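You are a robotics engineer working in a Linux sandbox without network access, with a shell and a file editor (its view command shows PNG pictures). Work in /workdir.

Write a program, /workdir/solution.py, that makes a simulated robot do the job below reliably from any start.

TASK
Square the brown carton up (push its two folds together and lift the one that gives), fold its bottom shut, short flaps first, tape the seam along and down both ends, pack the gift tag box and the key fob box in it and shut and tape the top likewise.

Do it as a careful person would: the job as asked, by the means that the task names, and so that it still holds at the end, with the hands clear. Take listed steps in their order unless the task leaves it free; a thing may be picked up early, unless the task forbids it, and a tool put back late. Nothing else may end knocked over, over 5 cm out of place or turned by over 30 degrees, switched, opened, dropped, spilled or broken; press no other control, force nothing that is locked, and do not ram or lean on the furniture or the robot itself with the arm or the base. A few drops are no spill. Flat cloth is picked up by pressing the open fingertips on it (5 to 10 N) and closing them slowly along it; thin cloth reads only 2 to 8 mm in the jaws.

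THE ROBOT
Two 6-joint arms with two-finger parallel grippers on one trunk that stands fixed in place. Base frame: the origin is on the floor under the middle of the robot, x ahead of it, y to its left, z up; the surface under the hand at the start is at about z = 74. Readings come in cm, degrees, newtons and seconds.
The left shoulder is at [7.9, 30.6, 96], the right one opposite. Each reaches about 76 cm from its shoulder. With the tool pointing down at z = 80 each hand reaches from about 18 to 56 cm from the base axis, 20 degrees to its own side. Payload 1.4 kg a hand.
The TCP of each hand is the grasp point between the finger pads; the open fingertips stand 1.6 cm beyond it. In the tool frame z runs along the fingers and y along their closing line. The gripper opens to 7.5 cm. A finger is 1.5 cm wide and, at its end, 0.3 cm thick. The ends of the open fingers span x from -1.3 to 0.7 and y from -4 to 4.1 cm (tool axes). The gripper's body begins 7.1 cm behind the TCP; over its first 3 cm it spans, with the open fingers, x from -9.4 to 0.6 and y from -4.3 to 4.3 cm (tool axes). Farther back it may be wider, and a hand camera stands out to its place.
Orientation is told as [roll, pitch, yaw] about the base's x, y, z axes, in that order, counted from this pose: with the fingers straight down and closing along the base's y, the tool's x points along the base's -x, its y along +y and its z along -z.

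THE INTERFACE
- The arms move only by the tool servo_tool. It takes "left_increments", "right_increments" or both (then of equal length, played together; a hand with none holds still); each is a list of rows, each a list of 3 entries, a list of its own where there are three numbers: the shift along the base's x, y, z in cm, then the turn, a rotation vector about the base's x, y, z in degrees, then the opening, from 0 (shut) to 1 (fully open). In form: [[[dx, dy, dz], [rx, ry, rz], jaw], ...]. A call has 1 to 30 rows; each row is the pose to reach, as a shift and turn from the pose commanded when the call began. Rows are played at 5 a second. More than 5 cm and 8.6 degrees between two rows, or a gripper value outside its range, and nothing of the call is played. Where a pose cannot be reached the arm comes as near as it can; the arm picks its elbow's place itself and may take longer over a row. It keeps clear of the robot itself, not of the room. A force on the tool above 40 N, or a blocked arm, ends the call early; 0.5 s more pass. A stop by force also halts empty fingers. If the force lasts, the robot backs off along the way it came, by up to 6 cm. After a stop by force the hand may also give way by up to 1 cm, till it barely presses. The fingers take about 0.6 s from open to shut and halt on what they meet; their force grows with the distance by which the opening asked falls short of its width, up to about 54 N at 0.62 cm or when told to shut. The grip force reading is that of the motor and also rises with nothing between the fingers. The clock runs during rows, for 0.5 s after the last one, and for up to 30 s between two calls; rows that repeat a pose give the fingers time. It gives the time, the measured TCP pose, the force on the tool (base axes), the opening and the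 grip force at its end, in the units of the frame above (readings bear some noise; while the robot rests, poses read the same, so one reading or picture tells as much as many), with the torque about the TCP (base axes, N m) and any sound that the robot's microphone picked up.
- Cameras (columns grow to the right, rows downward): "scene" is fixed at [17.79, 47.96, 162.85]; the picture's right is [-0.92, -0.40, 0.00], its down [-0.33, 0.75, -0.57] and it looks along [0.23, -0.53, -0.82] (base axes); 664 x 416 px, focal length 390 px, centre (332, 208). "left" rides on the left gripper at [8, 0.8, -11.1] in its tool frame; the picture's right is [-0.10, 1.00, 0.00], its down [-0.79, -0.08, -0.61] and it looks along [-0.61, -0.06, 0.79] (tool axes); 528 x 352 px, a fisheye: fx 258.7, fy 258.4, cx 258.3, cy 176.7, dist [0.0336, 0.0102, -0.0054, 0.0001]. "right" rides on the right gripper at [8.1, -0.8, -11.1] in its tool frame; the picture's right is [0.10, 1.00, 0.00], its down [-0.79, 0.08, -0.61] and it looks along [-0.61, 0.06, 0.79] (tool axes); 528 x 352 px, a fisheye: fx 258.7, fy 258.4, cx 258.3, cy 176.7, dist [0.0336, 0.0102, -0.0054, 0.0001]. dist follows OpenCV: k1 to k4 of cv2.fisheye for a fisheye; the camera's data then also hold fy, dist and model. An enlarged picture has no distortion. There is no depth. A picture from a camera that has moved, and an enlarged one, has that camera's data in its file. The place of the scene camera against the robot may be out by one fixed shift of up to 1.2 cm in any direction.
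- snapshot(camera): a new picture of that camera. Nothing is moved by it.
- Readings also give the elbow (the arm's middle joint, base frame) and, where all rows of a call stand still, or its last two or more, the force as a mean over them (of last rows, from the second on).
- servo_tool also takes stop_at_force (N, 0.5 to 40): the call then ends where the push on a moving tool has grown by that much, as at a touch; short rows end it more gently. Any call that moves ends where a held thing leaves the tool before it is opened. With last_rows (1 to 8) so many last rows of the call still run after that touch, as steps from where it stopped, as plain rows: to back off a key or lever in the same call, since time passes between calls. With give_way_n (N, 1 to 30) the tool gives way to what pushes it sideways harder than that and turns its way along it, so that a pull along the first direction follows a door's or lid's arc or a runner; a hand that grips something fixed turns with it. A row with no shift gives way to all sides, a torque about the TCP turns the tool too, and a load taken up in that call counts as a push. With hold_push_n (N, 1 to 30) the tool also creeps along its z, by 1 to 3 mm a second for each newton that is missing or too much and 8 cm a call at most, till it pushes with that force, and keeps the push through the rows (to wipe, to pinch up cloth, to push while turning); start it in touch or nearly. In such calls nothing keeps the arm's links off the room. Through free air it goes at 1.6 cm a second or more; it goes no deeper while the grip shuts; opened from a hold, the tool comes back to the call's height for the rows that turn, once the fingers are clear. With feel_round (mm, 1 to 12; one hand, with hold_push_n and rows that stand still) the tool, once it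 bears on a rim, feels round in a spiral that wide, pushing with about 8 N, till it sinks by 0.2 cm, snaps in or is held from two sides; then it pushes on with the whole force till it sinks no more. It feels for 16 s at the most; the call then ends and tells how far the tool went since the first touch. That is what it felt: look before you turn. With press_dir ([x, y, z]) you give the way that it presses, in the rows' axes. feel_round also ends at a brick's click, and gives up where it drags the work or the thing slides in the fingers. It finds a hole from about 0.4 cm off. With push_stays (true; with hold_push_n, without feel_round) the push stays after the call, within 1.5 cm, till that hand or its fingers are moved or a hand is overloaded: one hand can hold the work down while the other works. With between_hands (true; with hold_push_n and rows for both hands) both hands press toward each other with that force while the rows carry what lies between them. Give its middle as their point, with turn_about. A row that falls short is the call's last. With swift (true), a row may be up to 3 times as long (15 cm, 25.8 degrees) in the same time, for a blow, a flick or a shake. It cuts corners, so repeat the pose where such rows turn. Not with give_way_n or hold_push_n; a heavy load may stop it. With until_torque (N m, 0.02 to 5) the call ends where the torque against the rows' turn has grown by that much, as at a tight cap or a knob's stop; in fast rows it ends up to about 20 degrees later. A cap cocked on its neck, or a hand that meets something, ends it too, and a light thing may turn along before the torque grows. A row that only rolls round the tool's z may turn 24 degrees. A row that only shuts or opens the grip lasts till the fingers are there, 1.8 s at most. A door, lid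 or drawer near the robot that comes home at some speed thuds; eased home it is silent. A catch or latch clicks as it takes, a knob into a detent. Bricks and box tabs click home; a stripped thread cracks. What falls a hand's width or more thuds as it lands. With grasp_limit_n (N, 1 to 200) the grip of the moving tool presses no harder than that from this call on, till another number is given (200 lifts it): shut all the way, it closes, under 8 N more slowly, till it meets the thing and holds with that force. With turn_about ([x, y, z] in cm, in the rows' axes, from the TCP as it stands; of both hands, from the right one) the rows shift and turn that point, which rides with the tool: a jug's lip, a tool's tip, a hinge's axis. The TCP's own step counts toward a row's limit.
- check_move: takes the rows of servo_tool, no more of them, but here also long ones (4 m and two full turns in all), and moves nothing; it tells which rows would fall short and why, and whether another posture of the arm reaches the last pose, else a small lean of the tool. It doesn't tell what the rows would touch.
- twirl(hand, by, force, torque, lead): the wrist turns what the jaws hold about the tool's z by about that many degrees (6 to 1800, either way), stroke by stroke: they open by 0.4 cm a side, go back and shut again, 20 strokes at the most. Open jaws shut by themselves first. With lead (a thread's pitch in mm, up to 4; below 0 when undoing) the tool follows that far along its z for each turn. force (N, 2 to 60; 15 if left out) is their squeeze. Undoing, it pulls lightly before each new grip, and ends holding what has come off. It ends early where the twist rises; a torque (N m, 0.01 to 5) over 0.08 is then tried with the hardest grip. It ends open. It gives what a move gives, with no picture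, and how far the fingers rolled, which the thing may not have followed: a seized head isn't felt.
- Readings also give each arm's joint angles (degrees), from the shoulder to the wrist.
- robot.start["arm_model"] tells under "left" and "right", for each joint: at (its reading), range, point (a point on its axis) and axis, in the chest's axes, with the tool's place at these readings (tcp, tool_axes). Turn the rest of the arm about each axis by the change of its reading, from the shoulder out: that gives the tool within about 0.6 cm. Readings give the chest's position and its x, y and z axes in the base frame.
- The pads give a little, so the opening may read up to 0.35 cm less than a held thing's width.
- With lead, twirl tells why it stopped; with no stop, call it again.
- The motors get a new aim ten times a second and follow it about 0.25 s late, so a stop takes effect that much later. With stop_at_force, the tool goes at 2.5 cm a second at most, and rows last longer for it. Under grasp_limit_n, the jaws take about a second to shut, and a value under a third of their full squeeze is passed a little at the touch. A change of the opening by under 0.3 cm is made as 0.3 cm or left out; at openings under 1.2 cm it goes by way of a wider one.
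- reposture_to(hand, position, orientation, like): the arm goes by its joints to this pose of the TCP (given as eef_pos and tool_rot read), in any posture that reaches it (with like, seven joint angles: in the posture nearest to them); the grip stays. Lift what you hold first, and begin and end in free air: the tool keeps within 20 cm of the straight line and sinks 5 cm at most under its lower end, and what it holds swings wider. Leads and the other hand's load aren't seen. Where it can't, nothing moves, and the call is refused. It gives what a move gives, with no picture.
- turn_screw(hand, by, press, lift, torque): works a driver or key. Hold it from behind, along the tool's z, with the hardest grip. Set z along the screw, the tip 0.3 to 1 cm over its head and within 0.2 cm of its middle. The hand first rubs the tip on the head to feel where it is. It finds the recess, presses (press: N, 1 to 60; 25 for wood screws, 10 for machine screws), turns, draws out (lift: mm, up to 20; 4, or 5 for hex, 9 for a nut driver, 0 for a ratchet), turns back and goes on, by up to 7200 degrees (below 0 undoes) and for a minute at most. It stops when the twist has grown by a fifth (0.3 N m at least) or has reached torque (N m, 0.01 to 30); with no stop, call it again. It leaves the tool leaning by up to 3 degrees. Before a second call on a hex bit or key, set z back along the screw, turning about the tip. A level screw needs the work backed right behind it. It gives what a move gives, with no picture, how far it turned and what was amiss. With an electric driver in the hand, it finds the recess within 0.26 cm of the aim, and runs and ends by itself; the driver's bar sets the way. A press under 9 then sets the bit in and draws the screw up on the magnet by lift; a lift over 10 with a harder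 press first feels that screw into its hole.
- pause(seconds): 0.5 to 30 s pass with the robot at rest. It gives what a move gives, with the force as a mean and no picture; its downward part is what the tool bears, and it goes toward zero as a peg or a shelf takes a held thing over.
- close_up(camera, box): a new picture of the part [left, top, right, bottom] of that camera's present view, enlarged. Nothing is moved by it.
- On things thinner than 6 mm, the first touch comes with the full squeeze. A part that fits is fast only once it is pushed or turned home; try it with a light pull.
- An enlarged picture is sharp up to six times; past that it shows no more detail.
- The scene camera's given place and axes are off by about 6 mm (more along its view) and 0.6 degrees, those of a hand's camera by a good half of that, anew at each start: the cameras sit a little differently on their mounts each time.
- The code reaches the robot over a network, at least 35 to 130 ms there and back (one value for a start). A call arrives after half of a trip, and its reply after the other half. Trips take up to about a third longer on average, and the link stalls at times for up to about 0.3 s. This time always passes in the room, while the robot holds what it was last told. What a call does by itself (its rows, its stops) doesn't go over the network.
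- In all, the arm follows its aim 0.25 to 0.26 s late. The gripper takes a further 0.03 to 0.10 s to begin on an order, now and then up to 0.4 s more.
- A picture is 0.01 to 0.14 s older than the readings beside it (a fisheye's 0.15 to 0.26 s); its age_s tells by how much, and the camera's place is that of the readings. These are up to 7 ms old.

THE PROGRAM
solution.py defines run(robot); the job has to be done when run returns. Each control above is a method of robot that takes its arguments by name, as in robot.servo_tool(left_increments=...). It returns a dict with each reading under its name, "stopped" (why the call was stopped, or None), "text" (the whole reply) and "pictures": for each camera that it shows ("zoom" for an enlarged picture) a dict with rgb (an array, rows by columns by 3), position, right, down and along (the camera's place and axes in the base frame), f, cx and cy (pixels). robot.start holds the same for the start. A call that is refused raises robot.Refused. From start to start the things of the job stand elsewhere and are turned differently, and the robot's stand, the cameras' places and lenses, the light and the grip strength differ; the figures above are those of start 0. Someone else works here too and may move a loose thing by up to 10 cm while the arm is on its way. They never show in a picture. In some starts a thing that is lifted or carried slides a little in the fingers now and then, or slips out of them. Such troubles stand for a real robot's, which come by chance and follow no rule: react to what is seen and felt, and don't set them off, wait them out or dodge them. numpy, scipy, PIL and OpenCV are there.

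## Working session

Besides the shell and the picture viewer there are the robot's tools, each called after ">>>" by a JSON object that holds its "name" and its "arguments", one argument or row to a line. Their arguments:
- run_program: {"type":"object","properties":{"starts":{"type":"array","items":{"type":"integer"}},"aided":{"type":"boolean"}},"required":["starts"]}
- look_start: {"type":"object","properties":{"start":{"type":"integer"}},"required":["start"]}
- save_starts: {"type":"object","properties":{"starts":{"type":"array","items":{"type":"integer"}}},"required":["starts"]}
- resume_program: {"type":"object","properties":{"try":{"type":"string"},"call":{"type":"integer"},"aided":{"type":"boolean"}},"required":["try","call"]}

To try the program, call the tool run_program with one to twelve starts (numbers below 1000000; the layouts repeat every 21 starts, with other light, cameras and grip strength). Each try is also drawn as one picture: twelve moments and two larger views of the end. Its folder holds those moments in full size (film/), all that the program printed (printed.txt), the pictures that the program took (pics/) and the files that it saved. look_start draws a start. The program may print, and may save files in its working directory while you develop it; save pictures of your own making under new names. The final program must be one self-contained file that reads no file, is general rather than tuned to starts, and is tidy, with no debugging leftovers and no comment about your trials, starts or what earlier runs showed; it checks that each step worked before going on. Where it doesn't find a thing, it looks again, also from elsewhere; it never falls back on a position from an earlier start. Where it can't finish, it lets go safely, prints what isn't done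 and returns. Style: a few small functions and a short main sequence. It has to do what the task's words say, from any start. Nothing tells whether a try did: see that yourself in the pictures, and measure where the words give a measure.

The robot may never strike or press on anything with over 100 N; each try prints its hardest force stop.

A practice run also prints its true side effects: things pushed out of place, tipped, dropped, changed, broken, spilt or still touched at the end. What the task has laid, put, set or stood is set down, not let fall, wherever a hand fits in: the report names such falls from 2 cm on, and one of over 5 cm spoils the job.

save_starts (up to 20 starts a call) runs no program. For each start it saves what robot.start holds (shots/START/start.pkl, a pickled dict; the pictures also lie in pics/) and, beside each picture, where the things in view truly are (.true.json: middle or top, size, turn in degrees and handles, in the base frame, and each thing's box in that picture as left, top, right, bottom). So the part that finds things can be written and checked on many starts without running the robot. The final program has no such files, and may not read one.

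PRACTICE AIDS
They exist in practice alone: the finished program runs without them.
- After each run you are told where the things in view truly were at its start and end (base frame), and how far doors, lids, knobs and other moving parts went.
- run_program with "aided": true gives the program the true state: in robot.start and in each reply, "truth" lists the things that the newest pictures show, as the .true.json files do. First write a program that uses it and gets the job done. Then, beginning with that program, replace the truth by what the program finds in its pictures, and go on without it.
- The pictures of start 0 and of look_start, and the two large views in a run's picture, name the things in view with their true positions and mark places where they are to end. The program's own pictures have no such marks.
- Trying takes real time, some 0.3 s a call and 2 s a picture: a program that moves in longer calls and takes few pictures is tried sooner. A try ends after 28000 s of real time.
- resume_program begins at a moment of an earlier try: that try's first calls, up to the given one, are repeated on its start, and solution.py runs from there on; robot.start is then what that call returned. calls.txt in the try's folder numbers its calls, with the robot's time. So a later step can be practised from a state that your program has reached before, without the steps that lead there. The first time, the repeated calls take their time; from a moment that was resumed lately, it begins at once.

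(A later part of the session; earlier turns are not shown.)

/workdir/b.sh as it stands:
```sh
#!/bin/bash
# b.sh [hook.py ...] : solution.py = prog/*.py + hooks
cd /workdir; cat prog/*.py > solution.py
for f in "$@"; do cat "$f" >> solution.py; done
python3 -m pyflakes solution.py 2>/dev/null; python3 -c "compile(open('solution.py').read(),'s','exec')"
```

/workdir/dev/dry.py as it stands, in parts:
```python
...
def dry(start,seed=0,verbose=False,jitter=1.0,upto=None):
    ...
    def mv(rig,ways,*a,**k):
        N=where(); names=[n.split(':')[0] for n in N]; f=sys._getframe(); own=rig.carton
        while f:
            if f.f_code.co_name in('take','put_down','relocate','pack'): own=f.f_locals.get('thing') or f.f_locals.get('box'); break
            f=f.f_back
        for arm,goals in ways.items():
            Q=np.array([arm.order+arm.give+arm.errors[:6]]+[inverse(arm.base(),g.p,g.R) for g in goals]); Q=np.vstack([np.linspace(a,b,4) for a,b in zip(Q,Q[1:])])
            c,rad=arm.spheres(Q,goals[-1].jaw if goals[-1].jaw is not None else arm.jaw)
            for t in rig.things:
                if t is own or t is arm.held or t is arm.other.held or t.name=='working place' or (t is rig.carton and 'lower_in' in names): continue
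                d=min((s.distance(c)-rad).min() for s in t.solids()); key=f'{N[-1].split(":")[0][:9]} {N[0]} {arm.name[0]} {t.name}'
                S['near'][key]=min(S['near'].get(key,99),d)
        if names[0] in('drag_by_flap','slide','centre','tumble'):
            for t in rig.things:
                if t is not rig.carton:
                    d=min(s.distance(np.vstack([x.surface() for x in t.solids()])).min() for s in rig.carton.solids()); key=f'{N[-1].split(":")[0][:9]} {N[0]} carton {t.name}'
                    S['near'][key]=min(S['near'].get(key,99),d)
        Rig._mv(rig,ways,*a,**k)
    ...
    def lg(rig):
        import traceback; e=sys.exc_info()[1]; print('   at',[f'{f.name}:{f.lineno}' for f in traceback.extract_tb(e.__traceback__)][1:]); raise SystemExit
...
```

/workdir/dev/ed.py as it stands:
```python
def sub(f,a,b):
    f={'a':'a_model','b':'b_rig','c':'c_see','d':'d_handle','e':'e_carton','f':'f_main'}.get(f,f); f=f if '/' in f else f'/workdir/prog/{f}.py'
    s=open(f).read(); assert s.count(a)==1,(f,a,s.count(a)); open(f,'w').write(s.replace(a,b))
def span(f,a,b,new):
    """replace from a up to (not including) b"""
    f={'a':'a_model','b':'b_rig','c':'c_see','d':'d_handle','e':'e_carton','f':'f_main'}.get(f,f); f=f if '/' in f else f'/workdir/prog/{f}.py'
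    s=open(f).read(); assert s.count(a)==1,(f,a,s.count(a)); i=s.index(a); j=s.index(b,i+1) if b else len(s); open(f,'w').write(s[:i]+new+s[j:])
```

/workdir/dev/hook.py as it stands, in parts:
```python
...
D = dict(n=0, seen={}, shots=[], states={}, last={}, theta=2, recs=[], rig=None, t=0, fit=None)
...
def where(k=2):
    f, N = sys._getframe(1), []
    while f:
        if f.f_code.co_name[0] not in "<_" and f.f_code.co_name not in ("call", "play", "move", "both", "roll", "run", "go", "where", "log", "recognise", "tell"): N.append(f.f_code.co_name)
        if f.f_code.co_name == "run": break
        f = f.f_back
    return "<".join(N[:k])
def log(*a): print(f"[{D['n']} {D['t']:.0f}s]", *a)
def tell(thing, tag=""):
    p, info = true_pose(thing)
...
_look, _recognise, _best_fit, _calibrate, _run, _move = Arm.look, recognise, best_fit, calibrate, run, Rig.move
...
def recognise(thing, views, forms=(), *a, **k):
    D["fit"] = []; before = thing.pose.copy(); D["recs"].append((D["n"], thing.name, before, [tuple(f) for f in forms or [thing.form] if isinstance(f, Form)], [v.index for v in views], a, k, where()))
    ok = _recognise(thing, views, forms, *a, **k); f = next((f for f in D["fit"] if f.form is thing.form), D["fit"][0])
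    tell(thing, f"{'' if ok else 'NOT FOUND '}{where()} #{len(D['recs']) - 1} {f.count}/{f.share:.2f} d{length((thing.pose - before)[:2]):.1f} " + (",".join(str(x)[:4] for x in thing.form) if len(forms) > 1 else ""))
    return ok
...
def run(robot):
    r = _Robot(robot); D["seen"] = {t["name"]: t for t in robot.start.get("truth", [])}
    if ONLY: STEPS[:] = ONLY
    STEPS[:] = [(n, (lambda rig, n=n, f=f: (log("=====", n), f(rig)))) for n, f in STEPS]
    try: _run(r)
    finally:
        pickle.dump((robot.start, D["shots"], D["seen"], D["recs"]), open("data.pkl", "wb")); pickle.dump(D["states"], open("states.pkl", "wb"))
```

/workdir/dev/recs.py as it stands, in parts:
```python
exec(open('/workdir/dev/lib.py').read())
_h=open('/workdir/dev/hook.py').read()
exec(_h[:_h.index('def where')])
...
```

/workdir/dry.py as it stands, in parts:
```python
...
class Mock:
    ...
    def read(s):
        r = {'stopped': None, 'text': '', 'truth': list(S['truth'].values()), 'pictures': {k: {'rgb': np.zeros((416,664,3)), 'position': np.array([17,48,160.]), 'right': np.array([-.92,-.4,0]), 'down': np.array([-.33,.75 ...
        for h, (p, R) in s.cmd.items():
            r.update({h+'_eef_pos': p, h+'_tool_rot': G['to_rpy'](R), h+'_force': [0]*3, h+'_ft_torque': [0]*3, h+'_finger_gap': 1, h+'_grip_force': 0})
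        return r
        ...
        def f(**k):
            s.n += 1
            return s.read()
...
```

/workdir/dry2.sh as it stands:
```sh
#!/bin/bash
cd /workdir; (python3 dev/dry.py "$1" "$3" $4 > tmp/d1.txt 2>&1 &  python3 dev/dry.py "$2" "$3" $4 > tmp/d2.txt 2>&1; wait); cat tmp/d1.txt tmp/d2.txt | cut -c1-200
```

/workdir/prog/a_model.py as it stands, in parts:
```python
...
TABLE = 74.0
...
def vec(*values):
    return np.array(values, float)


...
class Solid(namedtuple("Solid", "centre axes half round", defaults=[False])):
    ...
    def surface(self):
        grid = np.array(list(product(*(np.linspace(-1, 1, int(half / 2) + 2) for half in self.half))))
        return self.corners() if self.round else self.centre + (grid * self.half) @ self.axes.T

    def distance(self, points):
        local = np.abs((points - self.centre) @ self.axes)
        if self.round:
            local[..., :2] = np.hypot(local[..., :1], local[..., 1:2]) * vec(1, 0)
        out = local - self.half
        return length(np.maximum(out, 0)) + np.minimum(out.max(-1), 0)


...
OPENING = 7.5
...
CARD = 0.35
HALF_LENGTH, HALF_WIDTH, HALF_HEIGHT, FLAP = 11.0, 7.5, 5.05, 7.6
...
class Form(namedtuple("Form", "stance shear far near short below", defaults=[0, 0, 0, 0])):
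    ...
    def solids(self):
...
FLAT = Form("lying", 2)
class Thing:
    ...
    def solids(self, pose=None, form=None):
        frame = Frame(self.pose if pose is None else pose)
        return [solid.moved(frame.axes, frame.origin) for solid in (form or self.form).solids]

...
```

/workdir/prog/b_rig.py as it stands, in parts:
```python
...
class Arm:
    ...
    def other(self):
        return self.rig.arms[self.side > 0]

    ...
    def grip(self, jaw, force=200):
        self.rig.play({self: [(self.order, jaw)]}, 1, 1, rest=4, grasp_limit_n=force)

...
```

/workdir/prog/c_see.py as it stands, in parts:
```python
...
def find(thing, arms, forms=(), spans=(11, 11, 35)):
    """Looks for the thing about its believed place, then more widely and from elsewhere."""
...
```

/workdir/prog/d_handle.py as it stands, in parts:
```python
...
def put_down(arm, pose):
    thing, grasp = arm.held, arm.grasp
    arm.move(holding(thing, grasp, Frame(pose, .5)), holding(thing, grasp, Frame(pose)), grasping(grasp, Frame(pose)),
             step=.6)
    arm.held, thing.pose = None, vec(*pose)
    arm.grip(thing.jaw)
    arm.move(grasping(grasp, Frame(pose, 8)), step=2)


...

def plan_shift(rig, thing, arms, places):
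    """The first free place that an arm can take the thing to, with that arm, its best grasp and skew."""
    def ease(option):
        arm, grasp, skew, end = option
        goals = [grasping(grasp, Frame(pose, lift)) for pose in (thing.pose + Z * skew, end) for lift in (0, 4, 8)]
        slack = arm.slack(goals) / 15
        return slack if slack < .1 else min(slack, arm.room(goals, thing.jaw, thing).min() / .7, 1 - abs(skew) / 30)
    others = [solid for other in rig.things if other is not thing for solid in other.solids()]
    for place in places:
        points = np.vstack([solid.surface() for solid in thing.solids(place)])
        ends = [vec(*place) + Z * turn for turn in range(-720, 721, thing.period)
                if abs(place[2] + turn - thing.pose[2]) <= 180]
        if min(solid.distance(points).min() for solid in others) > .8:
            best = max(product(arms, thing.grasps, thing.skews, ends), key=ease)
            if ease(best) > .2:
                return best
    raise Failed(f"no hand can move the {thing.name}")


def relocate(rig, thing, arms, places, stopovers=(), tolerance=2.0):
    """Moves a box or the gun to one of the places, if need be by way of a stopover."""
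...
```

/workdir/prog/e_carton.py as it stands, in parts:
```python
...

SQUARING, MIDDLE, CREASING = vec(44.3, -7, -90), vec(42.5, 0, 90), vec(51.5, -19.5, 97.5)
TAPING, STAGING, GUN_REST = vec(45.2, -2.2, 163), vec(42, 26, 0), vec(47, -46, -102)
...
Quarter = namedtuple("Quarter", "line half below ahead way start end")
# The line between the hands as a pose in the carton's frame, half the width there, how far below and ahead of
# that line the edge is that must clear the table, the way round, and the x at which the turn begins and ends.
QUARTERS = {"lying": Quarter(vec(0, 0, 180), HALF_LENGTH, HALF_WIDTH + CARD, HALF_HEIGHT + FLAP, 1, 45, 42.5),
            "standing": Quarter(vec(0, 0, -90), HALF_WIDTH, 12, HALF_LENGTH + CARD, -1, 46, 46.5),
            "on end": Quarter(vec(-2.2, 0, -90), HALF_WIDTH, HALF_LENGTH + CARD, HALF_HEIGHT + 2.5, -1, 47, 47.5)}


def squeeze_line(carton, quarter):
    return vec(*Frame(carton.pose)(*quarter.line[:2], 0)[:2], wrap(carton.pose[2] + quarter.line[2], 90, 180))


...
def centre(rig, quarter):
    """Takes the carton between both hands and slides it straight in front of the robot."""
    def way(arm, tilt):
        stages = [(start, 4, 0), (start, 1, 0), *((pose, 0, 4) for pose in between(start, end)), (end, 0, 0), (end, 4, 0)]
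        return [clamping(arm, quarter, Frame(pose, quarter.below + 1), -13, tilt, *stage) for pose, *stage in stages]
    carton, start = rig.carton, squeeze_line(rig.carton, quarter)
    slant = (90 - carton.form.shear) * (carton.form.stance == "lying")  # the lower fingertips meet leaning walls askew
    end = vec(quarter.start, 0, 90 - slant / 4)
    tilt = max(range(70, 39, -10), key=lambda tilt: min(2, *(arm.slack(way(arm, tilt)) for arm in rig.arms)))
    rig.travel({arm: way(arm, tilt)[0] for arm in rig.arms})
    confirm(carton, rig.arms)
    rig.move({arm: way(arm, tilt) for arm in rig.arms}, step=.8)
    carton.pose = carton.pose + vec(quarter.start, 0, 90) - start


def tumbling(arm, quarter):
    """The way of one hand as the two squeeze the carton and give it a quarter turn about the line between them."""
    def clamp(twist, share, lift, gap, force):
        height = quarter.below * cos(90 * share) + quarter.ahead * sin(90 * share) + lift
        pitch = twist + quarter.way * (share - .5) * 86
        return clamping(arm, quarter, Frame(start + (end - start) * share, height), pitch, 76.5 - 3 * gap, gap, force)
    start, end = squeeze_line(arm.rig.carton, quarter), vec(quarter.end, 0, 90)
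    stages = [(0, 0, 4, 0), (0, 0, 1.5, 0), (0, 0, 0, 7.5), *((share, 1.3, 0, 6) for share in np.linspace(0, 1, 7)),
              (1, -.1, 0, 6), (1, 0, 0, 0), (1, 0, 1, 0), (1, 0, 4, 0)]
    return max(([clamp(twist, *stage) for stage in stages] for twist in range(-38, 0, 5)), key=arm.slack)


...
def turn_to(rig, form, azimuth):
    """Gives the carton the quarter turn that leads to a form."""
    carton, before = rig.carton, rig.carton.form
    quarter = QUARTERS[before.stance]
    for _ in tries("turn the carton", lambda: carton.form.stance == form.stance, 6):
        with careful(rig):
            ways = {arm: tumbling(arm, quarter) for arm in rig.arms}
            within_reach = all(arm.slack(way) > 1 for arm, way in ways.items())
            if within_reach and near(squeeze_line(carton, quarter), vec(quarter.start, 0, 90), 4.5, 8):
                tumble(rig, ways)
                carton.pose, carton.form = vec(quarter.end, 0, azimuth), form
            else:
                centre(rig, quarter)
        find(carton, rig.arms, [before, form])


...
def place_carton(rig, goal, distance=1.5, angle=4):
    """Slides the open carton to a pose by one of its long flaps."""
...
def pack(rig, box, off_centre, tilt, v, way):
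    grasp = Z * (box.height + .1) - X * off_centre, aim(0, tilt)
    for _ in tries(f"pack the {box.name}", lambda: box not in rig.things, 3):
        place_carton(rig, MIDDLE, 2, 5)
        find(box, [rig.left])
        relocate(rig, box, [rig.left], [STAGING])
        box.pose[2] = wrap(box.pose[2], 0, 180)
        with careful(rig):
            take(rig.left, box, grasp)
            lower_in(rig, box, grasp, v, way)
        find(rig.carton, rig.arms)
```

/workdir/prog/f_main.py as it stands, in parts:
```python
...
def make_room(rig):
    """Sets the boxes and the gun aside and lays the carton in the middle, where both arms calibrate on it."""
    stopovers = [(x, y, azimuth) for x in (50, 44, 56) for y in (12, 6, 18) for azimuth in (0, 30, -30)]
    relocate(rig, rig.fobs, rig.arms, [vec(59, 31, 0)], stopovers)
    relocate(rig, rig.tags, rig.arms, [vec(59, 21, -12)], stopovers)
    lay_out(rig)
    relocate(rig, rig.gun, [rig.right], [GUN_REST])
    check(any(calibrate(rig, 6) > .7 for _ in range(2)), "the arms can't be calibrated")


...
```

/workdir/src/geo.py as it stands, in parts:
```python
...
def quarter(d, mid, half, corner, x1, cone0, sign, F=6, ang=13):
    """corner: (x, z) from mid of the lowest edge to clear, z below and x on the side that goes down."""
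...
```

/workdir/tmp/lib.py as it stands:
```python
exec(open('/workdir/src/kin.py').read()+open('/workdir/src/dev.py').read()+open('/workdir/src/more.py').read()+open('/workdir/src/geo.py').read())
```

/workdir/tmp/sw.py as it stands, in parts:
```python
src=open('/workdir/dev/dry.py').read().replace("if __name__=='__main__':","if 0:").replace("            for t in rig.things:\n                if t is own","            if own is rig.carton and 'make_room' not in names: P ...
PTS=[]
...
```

View /workdir/tmp/m.png

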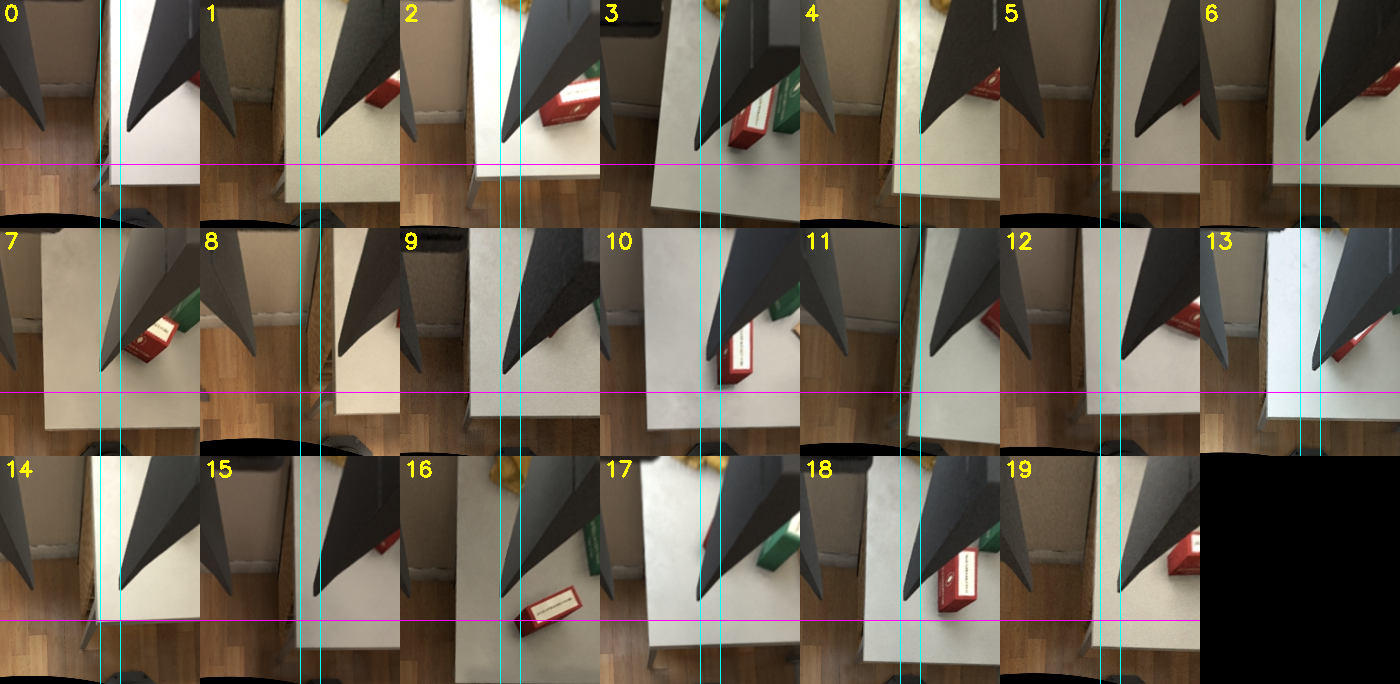

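```bash
cd /workdir
python3 - <<'E'
exec(open('/workdir/dev/ed.py').read())
span('e','SQUARING, MIDDLE, CREASING','TUBES','''SQUARING, MIDDLE, CREASING = vec(40, -9, -90), vec(42.5, -1, 90), vec(51.5, -19.5, 97.5)
TAPING, STAGING, GUN_REST = vec(45.2, -2.2, 163), vec(43, 21, 0), vec(47, -46, -102)
''')
span('e','# The line between the hands as','def squeeze_line','''# The line between the hands as a pose in the carton's frame, half the width there, how far below and ahead of
# that line the edge is that must clear the table, the way round, and where the line is before and after.
QUARTERS = {
    "lying": Quarter(Z * 180, HALF_LENGTH, HALF_WIDTH + CARD, HALF_HEIGHT + FLAP, 1, vec(43.5, -4.5, 90), MIDDLE),
    "standing": Quarter(Z * -90, HALF_WIDTH, 12, HALF_LENGTH + CARD, -1, vec(44.5, -2, 90), vec(44, -2, 90)),
    "on end": Quarter(vec(-2.2, 0, -90), HALF_WIDTH, HALF_LENGTH + CARD, HALF_HEIGHT + 2.5, -1, vec(44.5, -2, 90),
                      vec(44.5, -2, 90))}


''')
sub('e','end = vec(quarter.start, 0, 90 - slant / 4)','end = quarter.start - Z * slant / 4')
sub('e','carton.pose + vec(quarter.start, 0, 90) - start','carton.pose + quarter.start - start')
sub('e','start, end = squeeze_line(arm.rig.carton, quarter), vec(quarter.end, 0, 90)','start, end = squeeze_line(arm.rig.carton, quarter), quarter.end')
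sub('e','vec(quarter.start, 0, 90), 4.5, 8)','quarter.start, 3, 8)')
sub('e','vec(quarter.end, 0, azimuth), form','vec(*quarter.end[:2], azimuth), form')
sub('f','''    stopovers = [(x, y, azimuth) for x in (50, 44, 56) for y in (12, 6, 18) for azimuth in (0, 30, -30)]
    relocate(rig, rig.fobs, rig.arms, [vec(59, 31, 0)], stopovers)
    relocate(rig, rig.tags, rig.arms, [vec(59, 21, -12)], stopovers)
''','''    stopovers = [(x, y, azimuth) for x in (50, 44, 56) for y in (12, 6, 18) for azimuth in (0, 30, -30)]
    places = {rig.fobs: vec(60.5, 21.5, -12), rig.tags: vec(61, 12.5, -12)}
    for box in sorted(places, key=lambda box: -room_for(rig, box, places[box])):
        relocate(rig, box, rig.arms, [places[box]], stopovers)
''')
sub('d','''    others = [solid for other in rig.things if other is not thing for solid in other.solids()]
    for place in places:
        points = np.vstack([solid.surface() for solid in thing.solids(place)])
''','''    for place in places:
''')
sub('d','if min(solid.distance(points).min() for solid in others) > .8:','if room_for(rig, thing, place) > .8:')
sub('d','def plan_shift(','''def room_for(rig, thing, place):
    points = np.vstack([solid.surface() for solid in thing.solids(place)])
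    return min(solid.distance(points).min() for other in rig.things if other is not thing for solid in other.solids())


def plan_shift(''')
sub('/workdir/dev/dry.py',"('take','put_down','relocate','pack'): own=f.f_locals.get('thing') or f.f_locals.get('box'); break","('take','put_down','relocate','lower_in'): own=f.f_locals.get('thing') or f.f_locals.get('box'); break")
E
time ./dry2.sh "[13,8]" "[10,17]" "[0,1]"
```

```text
13 0 times [40, 178, 232, 370, 479, 668, 766, 876, 905] calls 414 pics 109 cpu 27
Trouble: there is no way for the gift tag box
   at ['relocate:115', 'carry:83']
  FAILED start 13 seed 1 [array([42.18, -0.63, 90.61]), array([ 61.31,  12.82, -11.  ]), array([ 60.89,  21.52, -12.92]), array([  46.98,  -45.8 , -102.28])] [ 0.96  0.32 -0.04 -2.61  2.45  6.21] [ 0.
13 1 times [41, 182, 234, 356, 465] calls 268 pics 78 cpu 17
    NEAR make_room put_down:69 l key fob box 1.2
    NEAR pack_boxe take:57 l brown carton 1.5
    NEAR pack_boxe take:57 l key fob box 1.4
few views 0
8 0 times [31, 225, 277, 415, 524, 712, 810, 920, 951] calls 430 pics 112 cpu 27
    NEAR make_room slide:24 carton tape gun 0.4
    NEAR pack_boxe take:57 l brown carton 1.5
    NEAR pack_boxe carry:82 l brown carton 1.4
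few views 0
Trouble: there is no way for the gift tag box
   at ['relocate:115', 'carry:83']
  FAILED start 8 seed 1 [array([43.32, -0.71, 90.35]), array([ 61.4 ,  12.23, -13.72]), array([ 60.58,  22.25, 348.09]), array([  47.25,  -45.16, -101.6 ])] [ 1.75  0.03  1.21 -1.84  1.09 -4.77] [-0.1
8 1 times [31, 221, 274, 413, 520] calls 291 pics 85 cpu 18
    NEAR make_room slide:24 carton tape gun 0.4
    NEAR pack_boxe take:57 l brown carton 1.0
10 0 times [38, 196, 250, 389, 499, 683, 781, 890, 920] calls 423 pics 113 cpu 28
    NEAR make_room put_down:69 l gift tag box 0.9
    NEAR pack_boxe carry:82 l brown carton 1.2
    NEAR pack_boxe carry:82 l key fob box 0.6
10 1 times [38, 197, 250, 387, 498, 686, 783, 893, 923] calls 423 pics 113 cpu 29
    NEAR make_room put_down:69 l gift tag box 0.5
17 0 times [38, 193, 248, 386, 496, 683, 781, 890, 919] calls 422 pics 113 cpu 25
    NEAR make_room put_down:69 l key fob box 1.2
    NEAR pack_boxe take:57 l key fob box 0.8
17 1 times [38, 192, 244, 382, 492, 679, 777, 886, 916] calls 422 pics 113 cpu 28
real	1m50.895s
user	3m12.962s
sys	0m4.576s
```

```bash
cd /workdir; python3 - <<'E'
exec(open('/workdir/dev/ed.py').read())
sub('e','''        place_carton(rig, MIDDLE, 2, 5)
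        find(box, [rig.left])
        relocate(rig, box, [rig.left], [STAGING])
''','''        find(box, [rig.left])
        relocate(rig, box, [rig.left], [STAGING])
        place_carton(rig, MIDDLE, 2, 5)
''')
sub('d','    arm.grip(thing.jaw)\n','    arm.grip((thing.width + 1.5) / OPENING)\n')
E
./dry2.sh "[13]" "[8]" "[1]"; cat runs/088_start13/calls.txt | sed -n '197,207p' | cut -c1-120
```

```text
13 1 times [41, 182, 234, 356, 465, 646, 744, 853, 883] calls 405 pics 105 cpu 20
    NEAR make_room put_down:69 l key fob box 1.5
    NEAR pack_boxe take:57 l key fob box 1.0
    NEAR pack_boxe carry:82 l key fob box 1.0
few views 0
8 1 times [31, 221, 274, 413, 520, 702, 801, 910, 941] calls 428 pics 112 cpu 23
    NEAR make_room slide:24 carton tape gun 0.4
    NEAR pack_boxe carry:82 l key fob box 0.2
197 321.1 s servo_tool
198 326.3 s servo_tool
199 328.2 s servo_tool
200 330.5 s servo_tool
201 331.6 s pause
202 331.6 s snapshot
203 334.3 s servo_tool
204 335.4 s pause
205 335.4 s snapshot
206 340.2 s servo_tool
207 344.5 s servo_tool
```

```bash
cd /workdir; python3 - <<'E'
exec(open('/workdir/dev/ed.py').read())
H='/workdir/dev/hook.py'
sub(H,'''def log(*a): print(f"[{D['n']} {D['t']:.0f}s]", *a)
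''','''LOG, _print, MAX_TROUBLE = open("log.txt", "w"), print, 4
def log(*a): _print(f"[{D['n']} {D['t']:.0f}s]", *a, file=LOG, flush=True)
def print(*a):
    log(*a); _print(f"[{D['n']}]", *a); D["troubles"] = D.get("troubles", 0) + (a[0] == "Trouble:")
    if D["troubles"] > MAX_TROUBLE: raise Abort
class Abort(BaseException): pass
''')
sub(H,'''    try: _run(r)
''','''    try: _run(r)
    except Abort: pass
''')
sub(H,'''    ok = _recognise(thing, views, forms, *a, **k); f = next((f for f in D["fit"] if f.form is thing.form), D["fit"][0])''','''    ok = _recognise(thing, views, forms, *a, **k); f = max(D["fit"], key=worth)''')
sub(H,'''(",".join(str(x)[:4] for x in thing.form) if len(forms) > 1 else ""))''','''(f.form[0][:2] + ",".join(f"{x:.0f}" for x in f.form[1:5]) if isinstance(f.form, Form) and f.form != FLAT else ""))''')
sub(H,'''        if f.f_code.co_name[0] not in "<_"''','''        if f.f_code.co_name[0] not in "<_" and f.f_code.co_name != "print"''')
E
cat > lg.sh <<'E'
#!/bin/bash
# lg.sh RUN [from-call] [to-call] [width]
cd /workdir; awk -v a=${2:-0} -v b=${3:-9999} '{n=substr($1,2)+0; if(n>=a&&n<=b) print}' runs/$1/log.txt | sed 's/ tilt0//; s/  */ /g; s/\[ /[/g; s/ \]/]/g; s/ carton \[/ [/' | cut -c1-${4:-190}
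E
chmod +x lg.sh; ./b.sh dev/hook.py; (./dry2.sh "[0,1,2,3,4,5,6,7,9]" "[11,12,14,15,16,18,19]" "[2]" > tmp/dryall.txt 2>&1 &)
```

```text
(no output)
```

>>> {"name": "run_program", "arguments": {
  "starts": [8,16],
  "aided": true
}}

```text
start 8: the program crashed; ended at 973 s after 491 calls; force stops 0; side effects: none; picture: runs/089_start8/film.png
truly, at the start (base frame, cm): brown carton middle [55.9, -33.8, 74.2], turned -107.0 degrees; gift tag box middle [62.0, -7.2, 77.7], turned -52.0 degrees; brown carton inside top [51.6, -32.5, 81.8], turned -107.0 degrees; key fob box middle [50.9, 6.1, 77.0], turned 172.0 degrees; brown carton front bottom flap middle [47.4, -31.2, 74.2], turned to 0.0 degrees (shut 90.0, open 0.0); brown carton left bottom flap middle [48.8, -27.9, 74.8], turned to 0.0 degrees (shut 90.0, open 0.0); brown carton back bottom flap middle [43.0, -45.5, 75.1], turned to 0.0 degrees (shut 90.0, open 0.0); brown carton right bottom flap middle [42.3, -49.0, 74.4], turned to -0.0 degrees (shut 90.0, open 0.0); brown carton left wall middle [56.9, -30.5, 74.8], turned to 2.0 degrees (shut 90.0, open 0.0); brown carton back wall middle [51.4, -48.1, 75.1], turned to 178.0 degrees (shut 90.0, open 0.0); brown carton left top flap middle [65.0, -33.0, 74.8], turned to 0.0 degrees (shut 90.0, open 0.0); brown carton front top flap middle [64.4, -36.4, 74.2], turned to 0.0 degrees (shut 90.0, open 0.0); brown carton back top flap middle [59.9, -50.8, 75.1], turned to 0.0 degrees (shut 90.0, open 0.0)
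truly, at the end (base frame, cm): brown carton middle [44.9, -9.9, 79.2], turned 178.0 degrees; gift tag box middle [43.2, 20.5, 77.7], turned -90.0 degrees; key fob box middle [60.6, 21.3, 77.0], turned -103.0 degrees; brown carton back top flap middle [44.6, 5.5, 88.1], turned to 0.7 degrees (shut 90.0, open 0.0); brown carton back wall middle [44.6, 5.5, 79.2], turned to 92.6 degrees (shut 90.0, open 0.0); brown carton back bottom flap middle [44.5, 1.7, 74.2], turned to 90.5 degrees (shut 90.0, open 0.0); brown carton right top flap middle [33.6, -1.9, 87.7], turned to 0.0 degrees (shut 90.0, open 0.0); brown carton right wall middle [33.6, -1.9, 79.2], turned to 87.4 degrees (shut 90.0, open 0.0); brown carton right bottom flap middle [37.3, -1.8, 75.2], turned to 100.1 degrees (shut 90.0, open 0.0); brown carton left top flap middle [55.8, -2.5, 87.7], turned to 1.3 degrees (shut 90.0, open 0.0); brown carton left bottom flap middle [52.2, -2.5, 75.2], turned to 100.1 degrees (shut 90.0, open 0.0); brown carton left wall middle [55.9, -2.5, 79.2], turned to 87.4 degrees (shut 90.0, open 0.0); brown carton front bottom flap middle [45.0, -6.0, 74.2], turned to 90.4 degrees (shut 90.0, open 0.0); brown carton front top flap middle [44.9, -9.8, 88.1], turned to 0.5 degrees (shut 90.0, open 0.0)
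truly, parts that move: brown carton front bottom flap turns from 90 (shut) to 0 (open) degrees: 0 at the start, -0.5 to 90.6 on the way, 90.4 at the end; brown carton left bottom flap turns from 90 (shut) to 0 (open) degrees: 0 at the start, 0 to 167.2 on the way, 100.1 at the end; brown carton back bottom flap turns from 90 (shut) to 0 (open) degrees: 0 at the start, -3 to 90.6 on the way, 90.5 at the end; brown carton right bottom flap turns from 90 (shut) to 0 (open) degrees: -0 at the start, -0 to 167.7 on the way, 100.1 at the end; brown carton left wall turns from 90 (shut) to 0 (open) degrees: 2 at the start, 2 to 135 on the way, 87.4 at the end; brown carton back wall turns from 90 (shut) to 0 (open) degrees: 178 at the start, 45 to 178 on the way, 92.6 at the end; brown carton left top flap turns from 90 (shut) to 0 (open) degrees: 0 at the start, 0 to 2.8 on the way, 1.3 at the end; brown carton front top flap turns from 90 (shut) to 0 (open) degrees: 0 at the start, -0.8 to 1.8 on the way, 0.5 at the end
[91] Trouble: the brown carton has been moved
[117] Trouble: the tape gun has been moved
Traceback (most recent call last):
  File "solution.py", line 1489, in run
    try: _run(r)
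         ~~~~^^^
  File "solution.py", line 1364, in run
    left_to_do[0][1](rig)
    ~~~~~~~~~~~~~~~~^^^^^
  File "solution.py", line 1488, in <lambda>
    STEPS[:] = [(n, (lambda rig, n=n, f=f: (log("=====", n), f(rig)))) for n, f in STEPS]
                                                             ~^^^^^
  File "solution.py", line 1340, in pack_boxes
    pack(rig, rig.tags, 3.2, 4, 0, [(-1.5, 22, 15, 10), (-3.5, 13, 10, 3), (-5.5, 7, 12, 0), (-7, 1.3, 12, 0)])
    ~~~~^^^^^^^^^^^^^^^^^^^^^^^^^^^^^^^^^^^^^^^^^^^^^^^^^^^^^^^^^^^^^^^^^^^^^^^^^^^^^^^^^^^^^^^^^^^^^^^^^^^^^^^
  File "solution.py", line 1295, in pack
    place_carton(rig, MIDDLE, 2, 5)
    ~~~~~~~~~~~~^^^^^^^^^^^^^^^^^^^
  File "solution.py", line 1099, in place_carton
    pinch = max(middles * (carton.form.far < 12) + [NEAR_END, FAR_END], key=ease)
                ~~~~~~~~^~~~~~~~~~~~~~~~~~~~~~~~
TypeError: can't multiply sequence by non-int of type 'numpy.bool'

start 16: the program crashed; ended at 727 s after 366 calls; force stops 0; side effects: none; picture: runs/089_start16/film.png
truly, at the start (base frame, cm): brown carton middle [39.5, -4.8, 74.2], turned -89.0 degrees; gift tag box middle [51.8, 11.9, 77.7], turned -81.0 degrees; brown carton inside top [35.0, -4.8, 81.8], turned -89.0 degrees; key fob box middle [34.3, 26.5, 77.0], turned -155.0 degrees; blue tape gun middle [43.1, -43.8, 76.9], turned 17.0 degrees; brown carton right bottom flap middle [31.2, -23.4, 74.4], turned to -0.0 degrees (shut 90.0, open 0.0); brown carton back bottom flap middle [30.7, -19.9, 75.1], turned to 0.0 degrees (shut 90.0, open 0.0); brown carton back wall middle [39.6, -19.8, 75.1], turned to 178.0 degrees (shut 90.0, open 0.0); brown carton back top flap middle [48.5, -19.7, 75.1], turned to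 0.0 degrees (shut 90.0, open 0.0)
truly, at the end (base frame, cm): brown carton middle [45.1, -9.8, 79.2], turned 179.0 degrees; gift tag box middle [43.3, 20.7, 77.7], turned -90.0 degrees; key fob box middle [60.2, 21.2, 77.0], turned -101.0 degrees; brown carton back top flap middle [44.6, 5.5, 88.1], turned to 0.7 degrees (shut 90.0, open 0.0); brown carton back wall middle [44.6, 5.6, 79.2], turned to 92.6 degrees (shut 90.0, open 0.0); brown carton back bottom flap middle [44.5, 1.8, 74.2], turned to 90.4 degrees (shut 90.0, open 0.0); brown carton right top flap middle [33.6, -2.0, 87.7], turned to -0.0 degrees (shut 90.0, open 0.0); brown carton right wall middle [33.6, -2.0, 79.2], turned to 87.4 degrees (shut 90.0, open 0.0); brown carton right bottom flap middle [37.4, -1.9, 75.3], turned to 100.6 degrees (shut 90.0, open 0.0); brown carton left top flap middle [55.9, -2.2, 87.7], turned to 1.2 degrees (shut 90.0, open 0.0); brown carton left bottom flap middle [52.2, -2.3, 75.3], turned to 100.6 degrees (shut 90.0, open 0.0); brown carton left wall middle [56.0, -2.2, 79.2], turned to 87.4 degrees (shut 90.0, open 0.0); brown carton front bottom flap middle [45.1, -6.0, 74.2], turned to 90.4 degrees (shut 90.0, open 0.0); brown carton front top flap middle [45.1, -9.7, 88.1], turned to 0.5 degrees (shut 90.0, open 0.0); yellow t-shirt middle [75.4, 27.3, 76.2], its own corners (two of the hem, then the upper outer ends) [[70.3, 25.0, 74.3], [75.8, 27.9, 74.2], [78.6, 21.1, 74.1], [71.0, 38.8, 74.1]], the middle of its top edge [79.9, 30.8, 74.2], 22% lying open
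truly, parts that move: brown carton right bottom flap turns from 90 (shut) to 0 (open) degrees: -0 at the start, -0 to 167.7 on the way, 100.6 at the end; brown carton back bottom flap turns from 90 (shut) to 0 (open) degrees: 0 at the start, -2.8 to 90.6 on the way, 90.4 at the end; brown carton back wall turns from 90 (shut) to 0 (open) degrees: 178 at the start, 45 to 178 on the way, 92.6 at the end; brown carton back top flap turns from 90 (shut) to 0 (open) degrees: 0 at the start, -0.9 to 1.4 on the way, 0.7 at the end; brown carton left bottom flap turns from 90 (shut) to 0 (open) degrees: 0 at the start, 0 to 167.8 on the way, 100.6 at the end; brown carton front bottom flap turns from 90 (shut) to 0 (open) degrees: 0 at the start, 0 to 90.6 on the way, 90.4 at the end; brown carton left wall turns from 90 (shut) to 0 (open) degrees: 2 at the start, 2 to 135 on the way, 87.4 at the end; brown carton left top flap turns from 90 (shut) to 0 (open) degrees: 0 at the start, 0 to 2.6 on the way, 1.2 at the end
Traceback (most recent call last):
  File "solution.py", line 1489, in run
    try: _run(r)
         ~~~~^^^
  File "solution.py", line 1364, in run
    left_to_do[0][1](rig)
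    ~~~~~~~~~~~~~~~~^^^^^
  File "solution.py", line 1488, in <lambda>
    STEPS[:] = [(n, (lambda rig, n=n, f=f: (log("=====", n), f(rig)))) for n, f in STEPS]
                                                             ~^^^^^
  File "solution.py", line 1340, in pack_boxes
    pack(rig, rig.tags, 3.2, 4, 0, [(-1.5, 22, 15, 10), (-3.5, 13, 10, 3), (-5.5, 7, 12, 0), (-7, 1.3, 12, 0)])
    ~~~~^^^^^^^^^^^^^^^^^^^^^^^^^^^^^^^^^^^^^^^^^^^^^^^^^^^^^^^^^^^^^^^^^^^^^^^^^^^^^^^^^^^^^^^^^^^^^^^^^^^^^^^
  File "solution.py", line 1295, in pack
    place_carton(rig, MIDDLE, 2, 5)
    ~~~~~~~~~~~~^^^^^^^^^^^^^^^^^^^
  File "solution.py", line 1099, in place_carton
    pinch = max(middles * (carton.form.far < 12) + [NEAR_END, FAR_END], key=ease)
                ~~~~~~~~^~~~~~~~~~~~~~~~~~~~~~~~
TypeError: can't multiply sequence by non-int of type 'numpy.bool'
```

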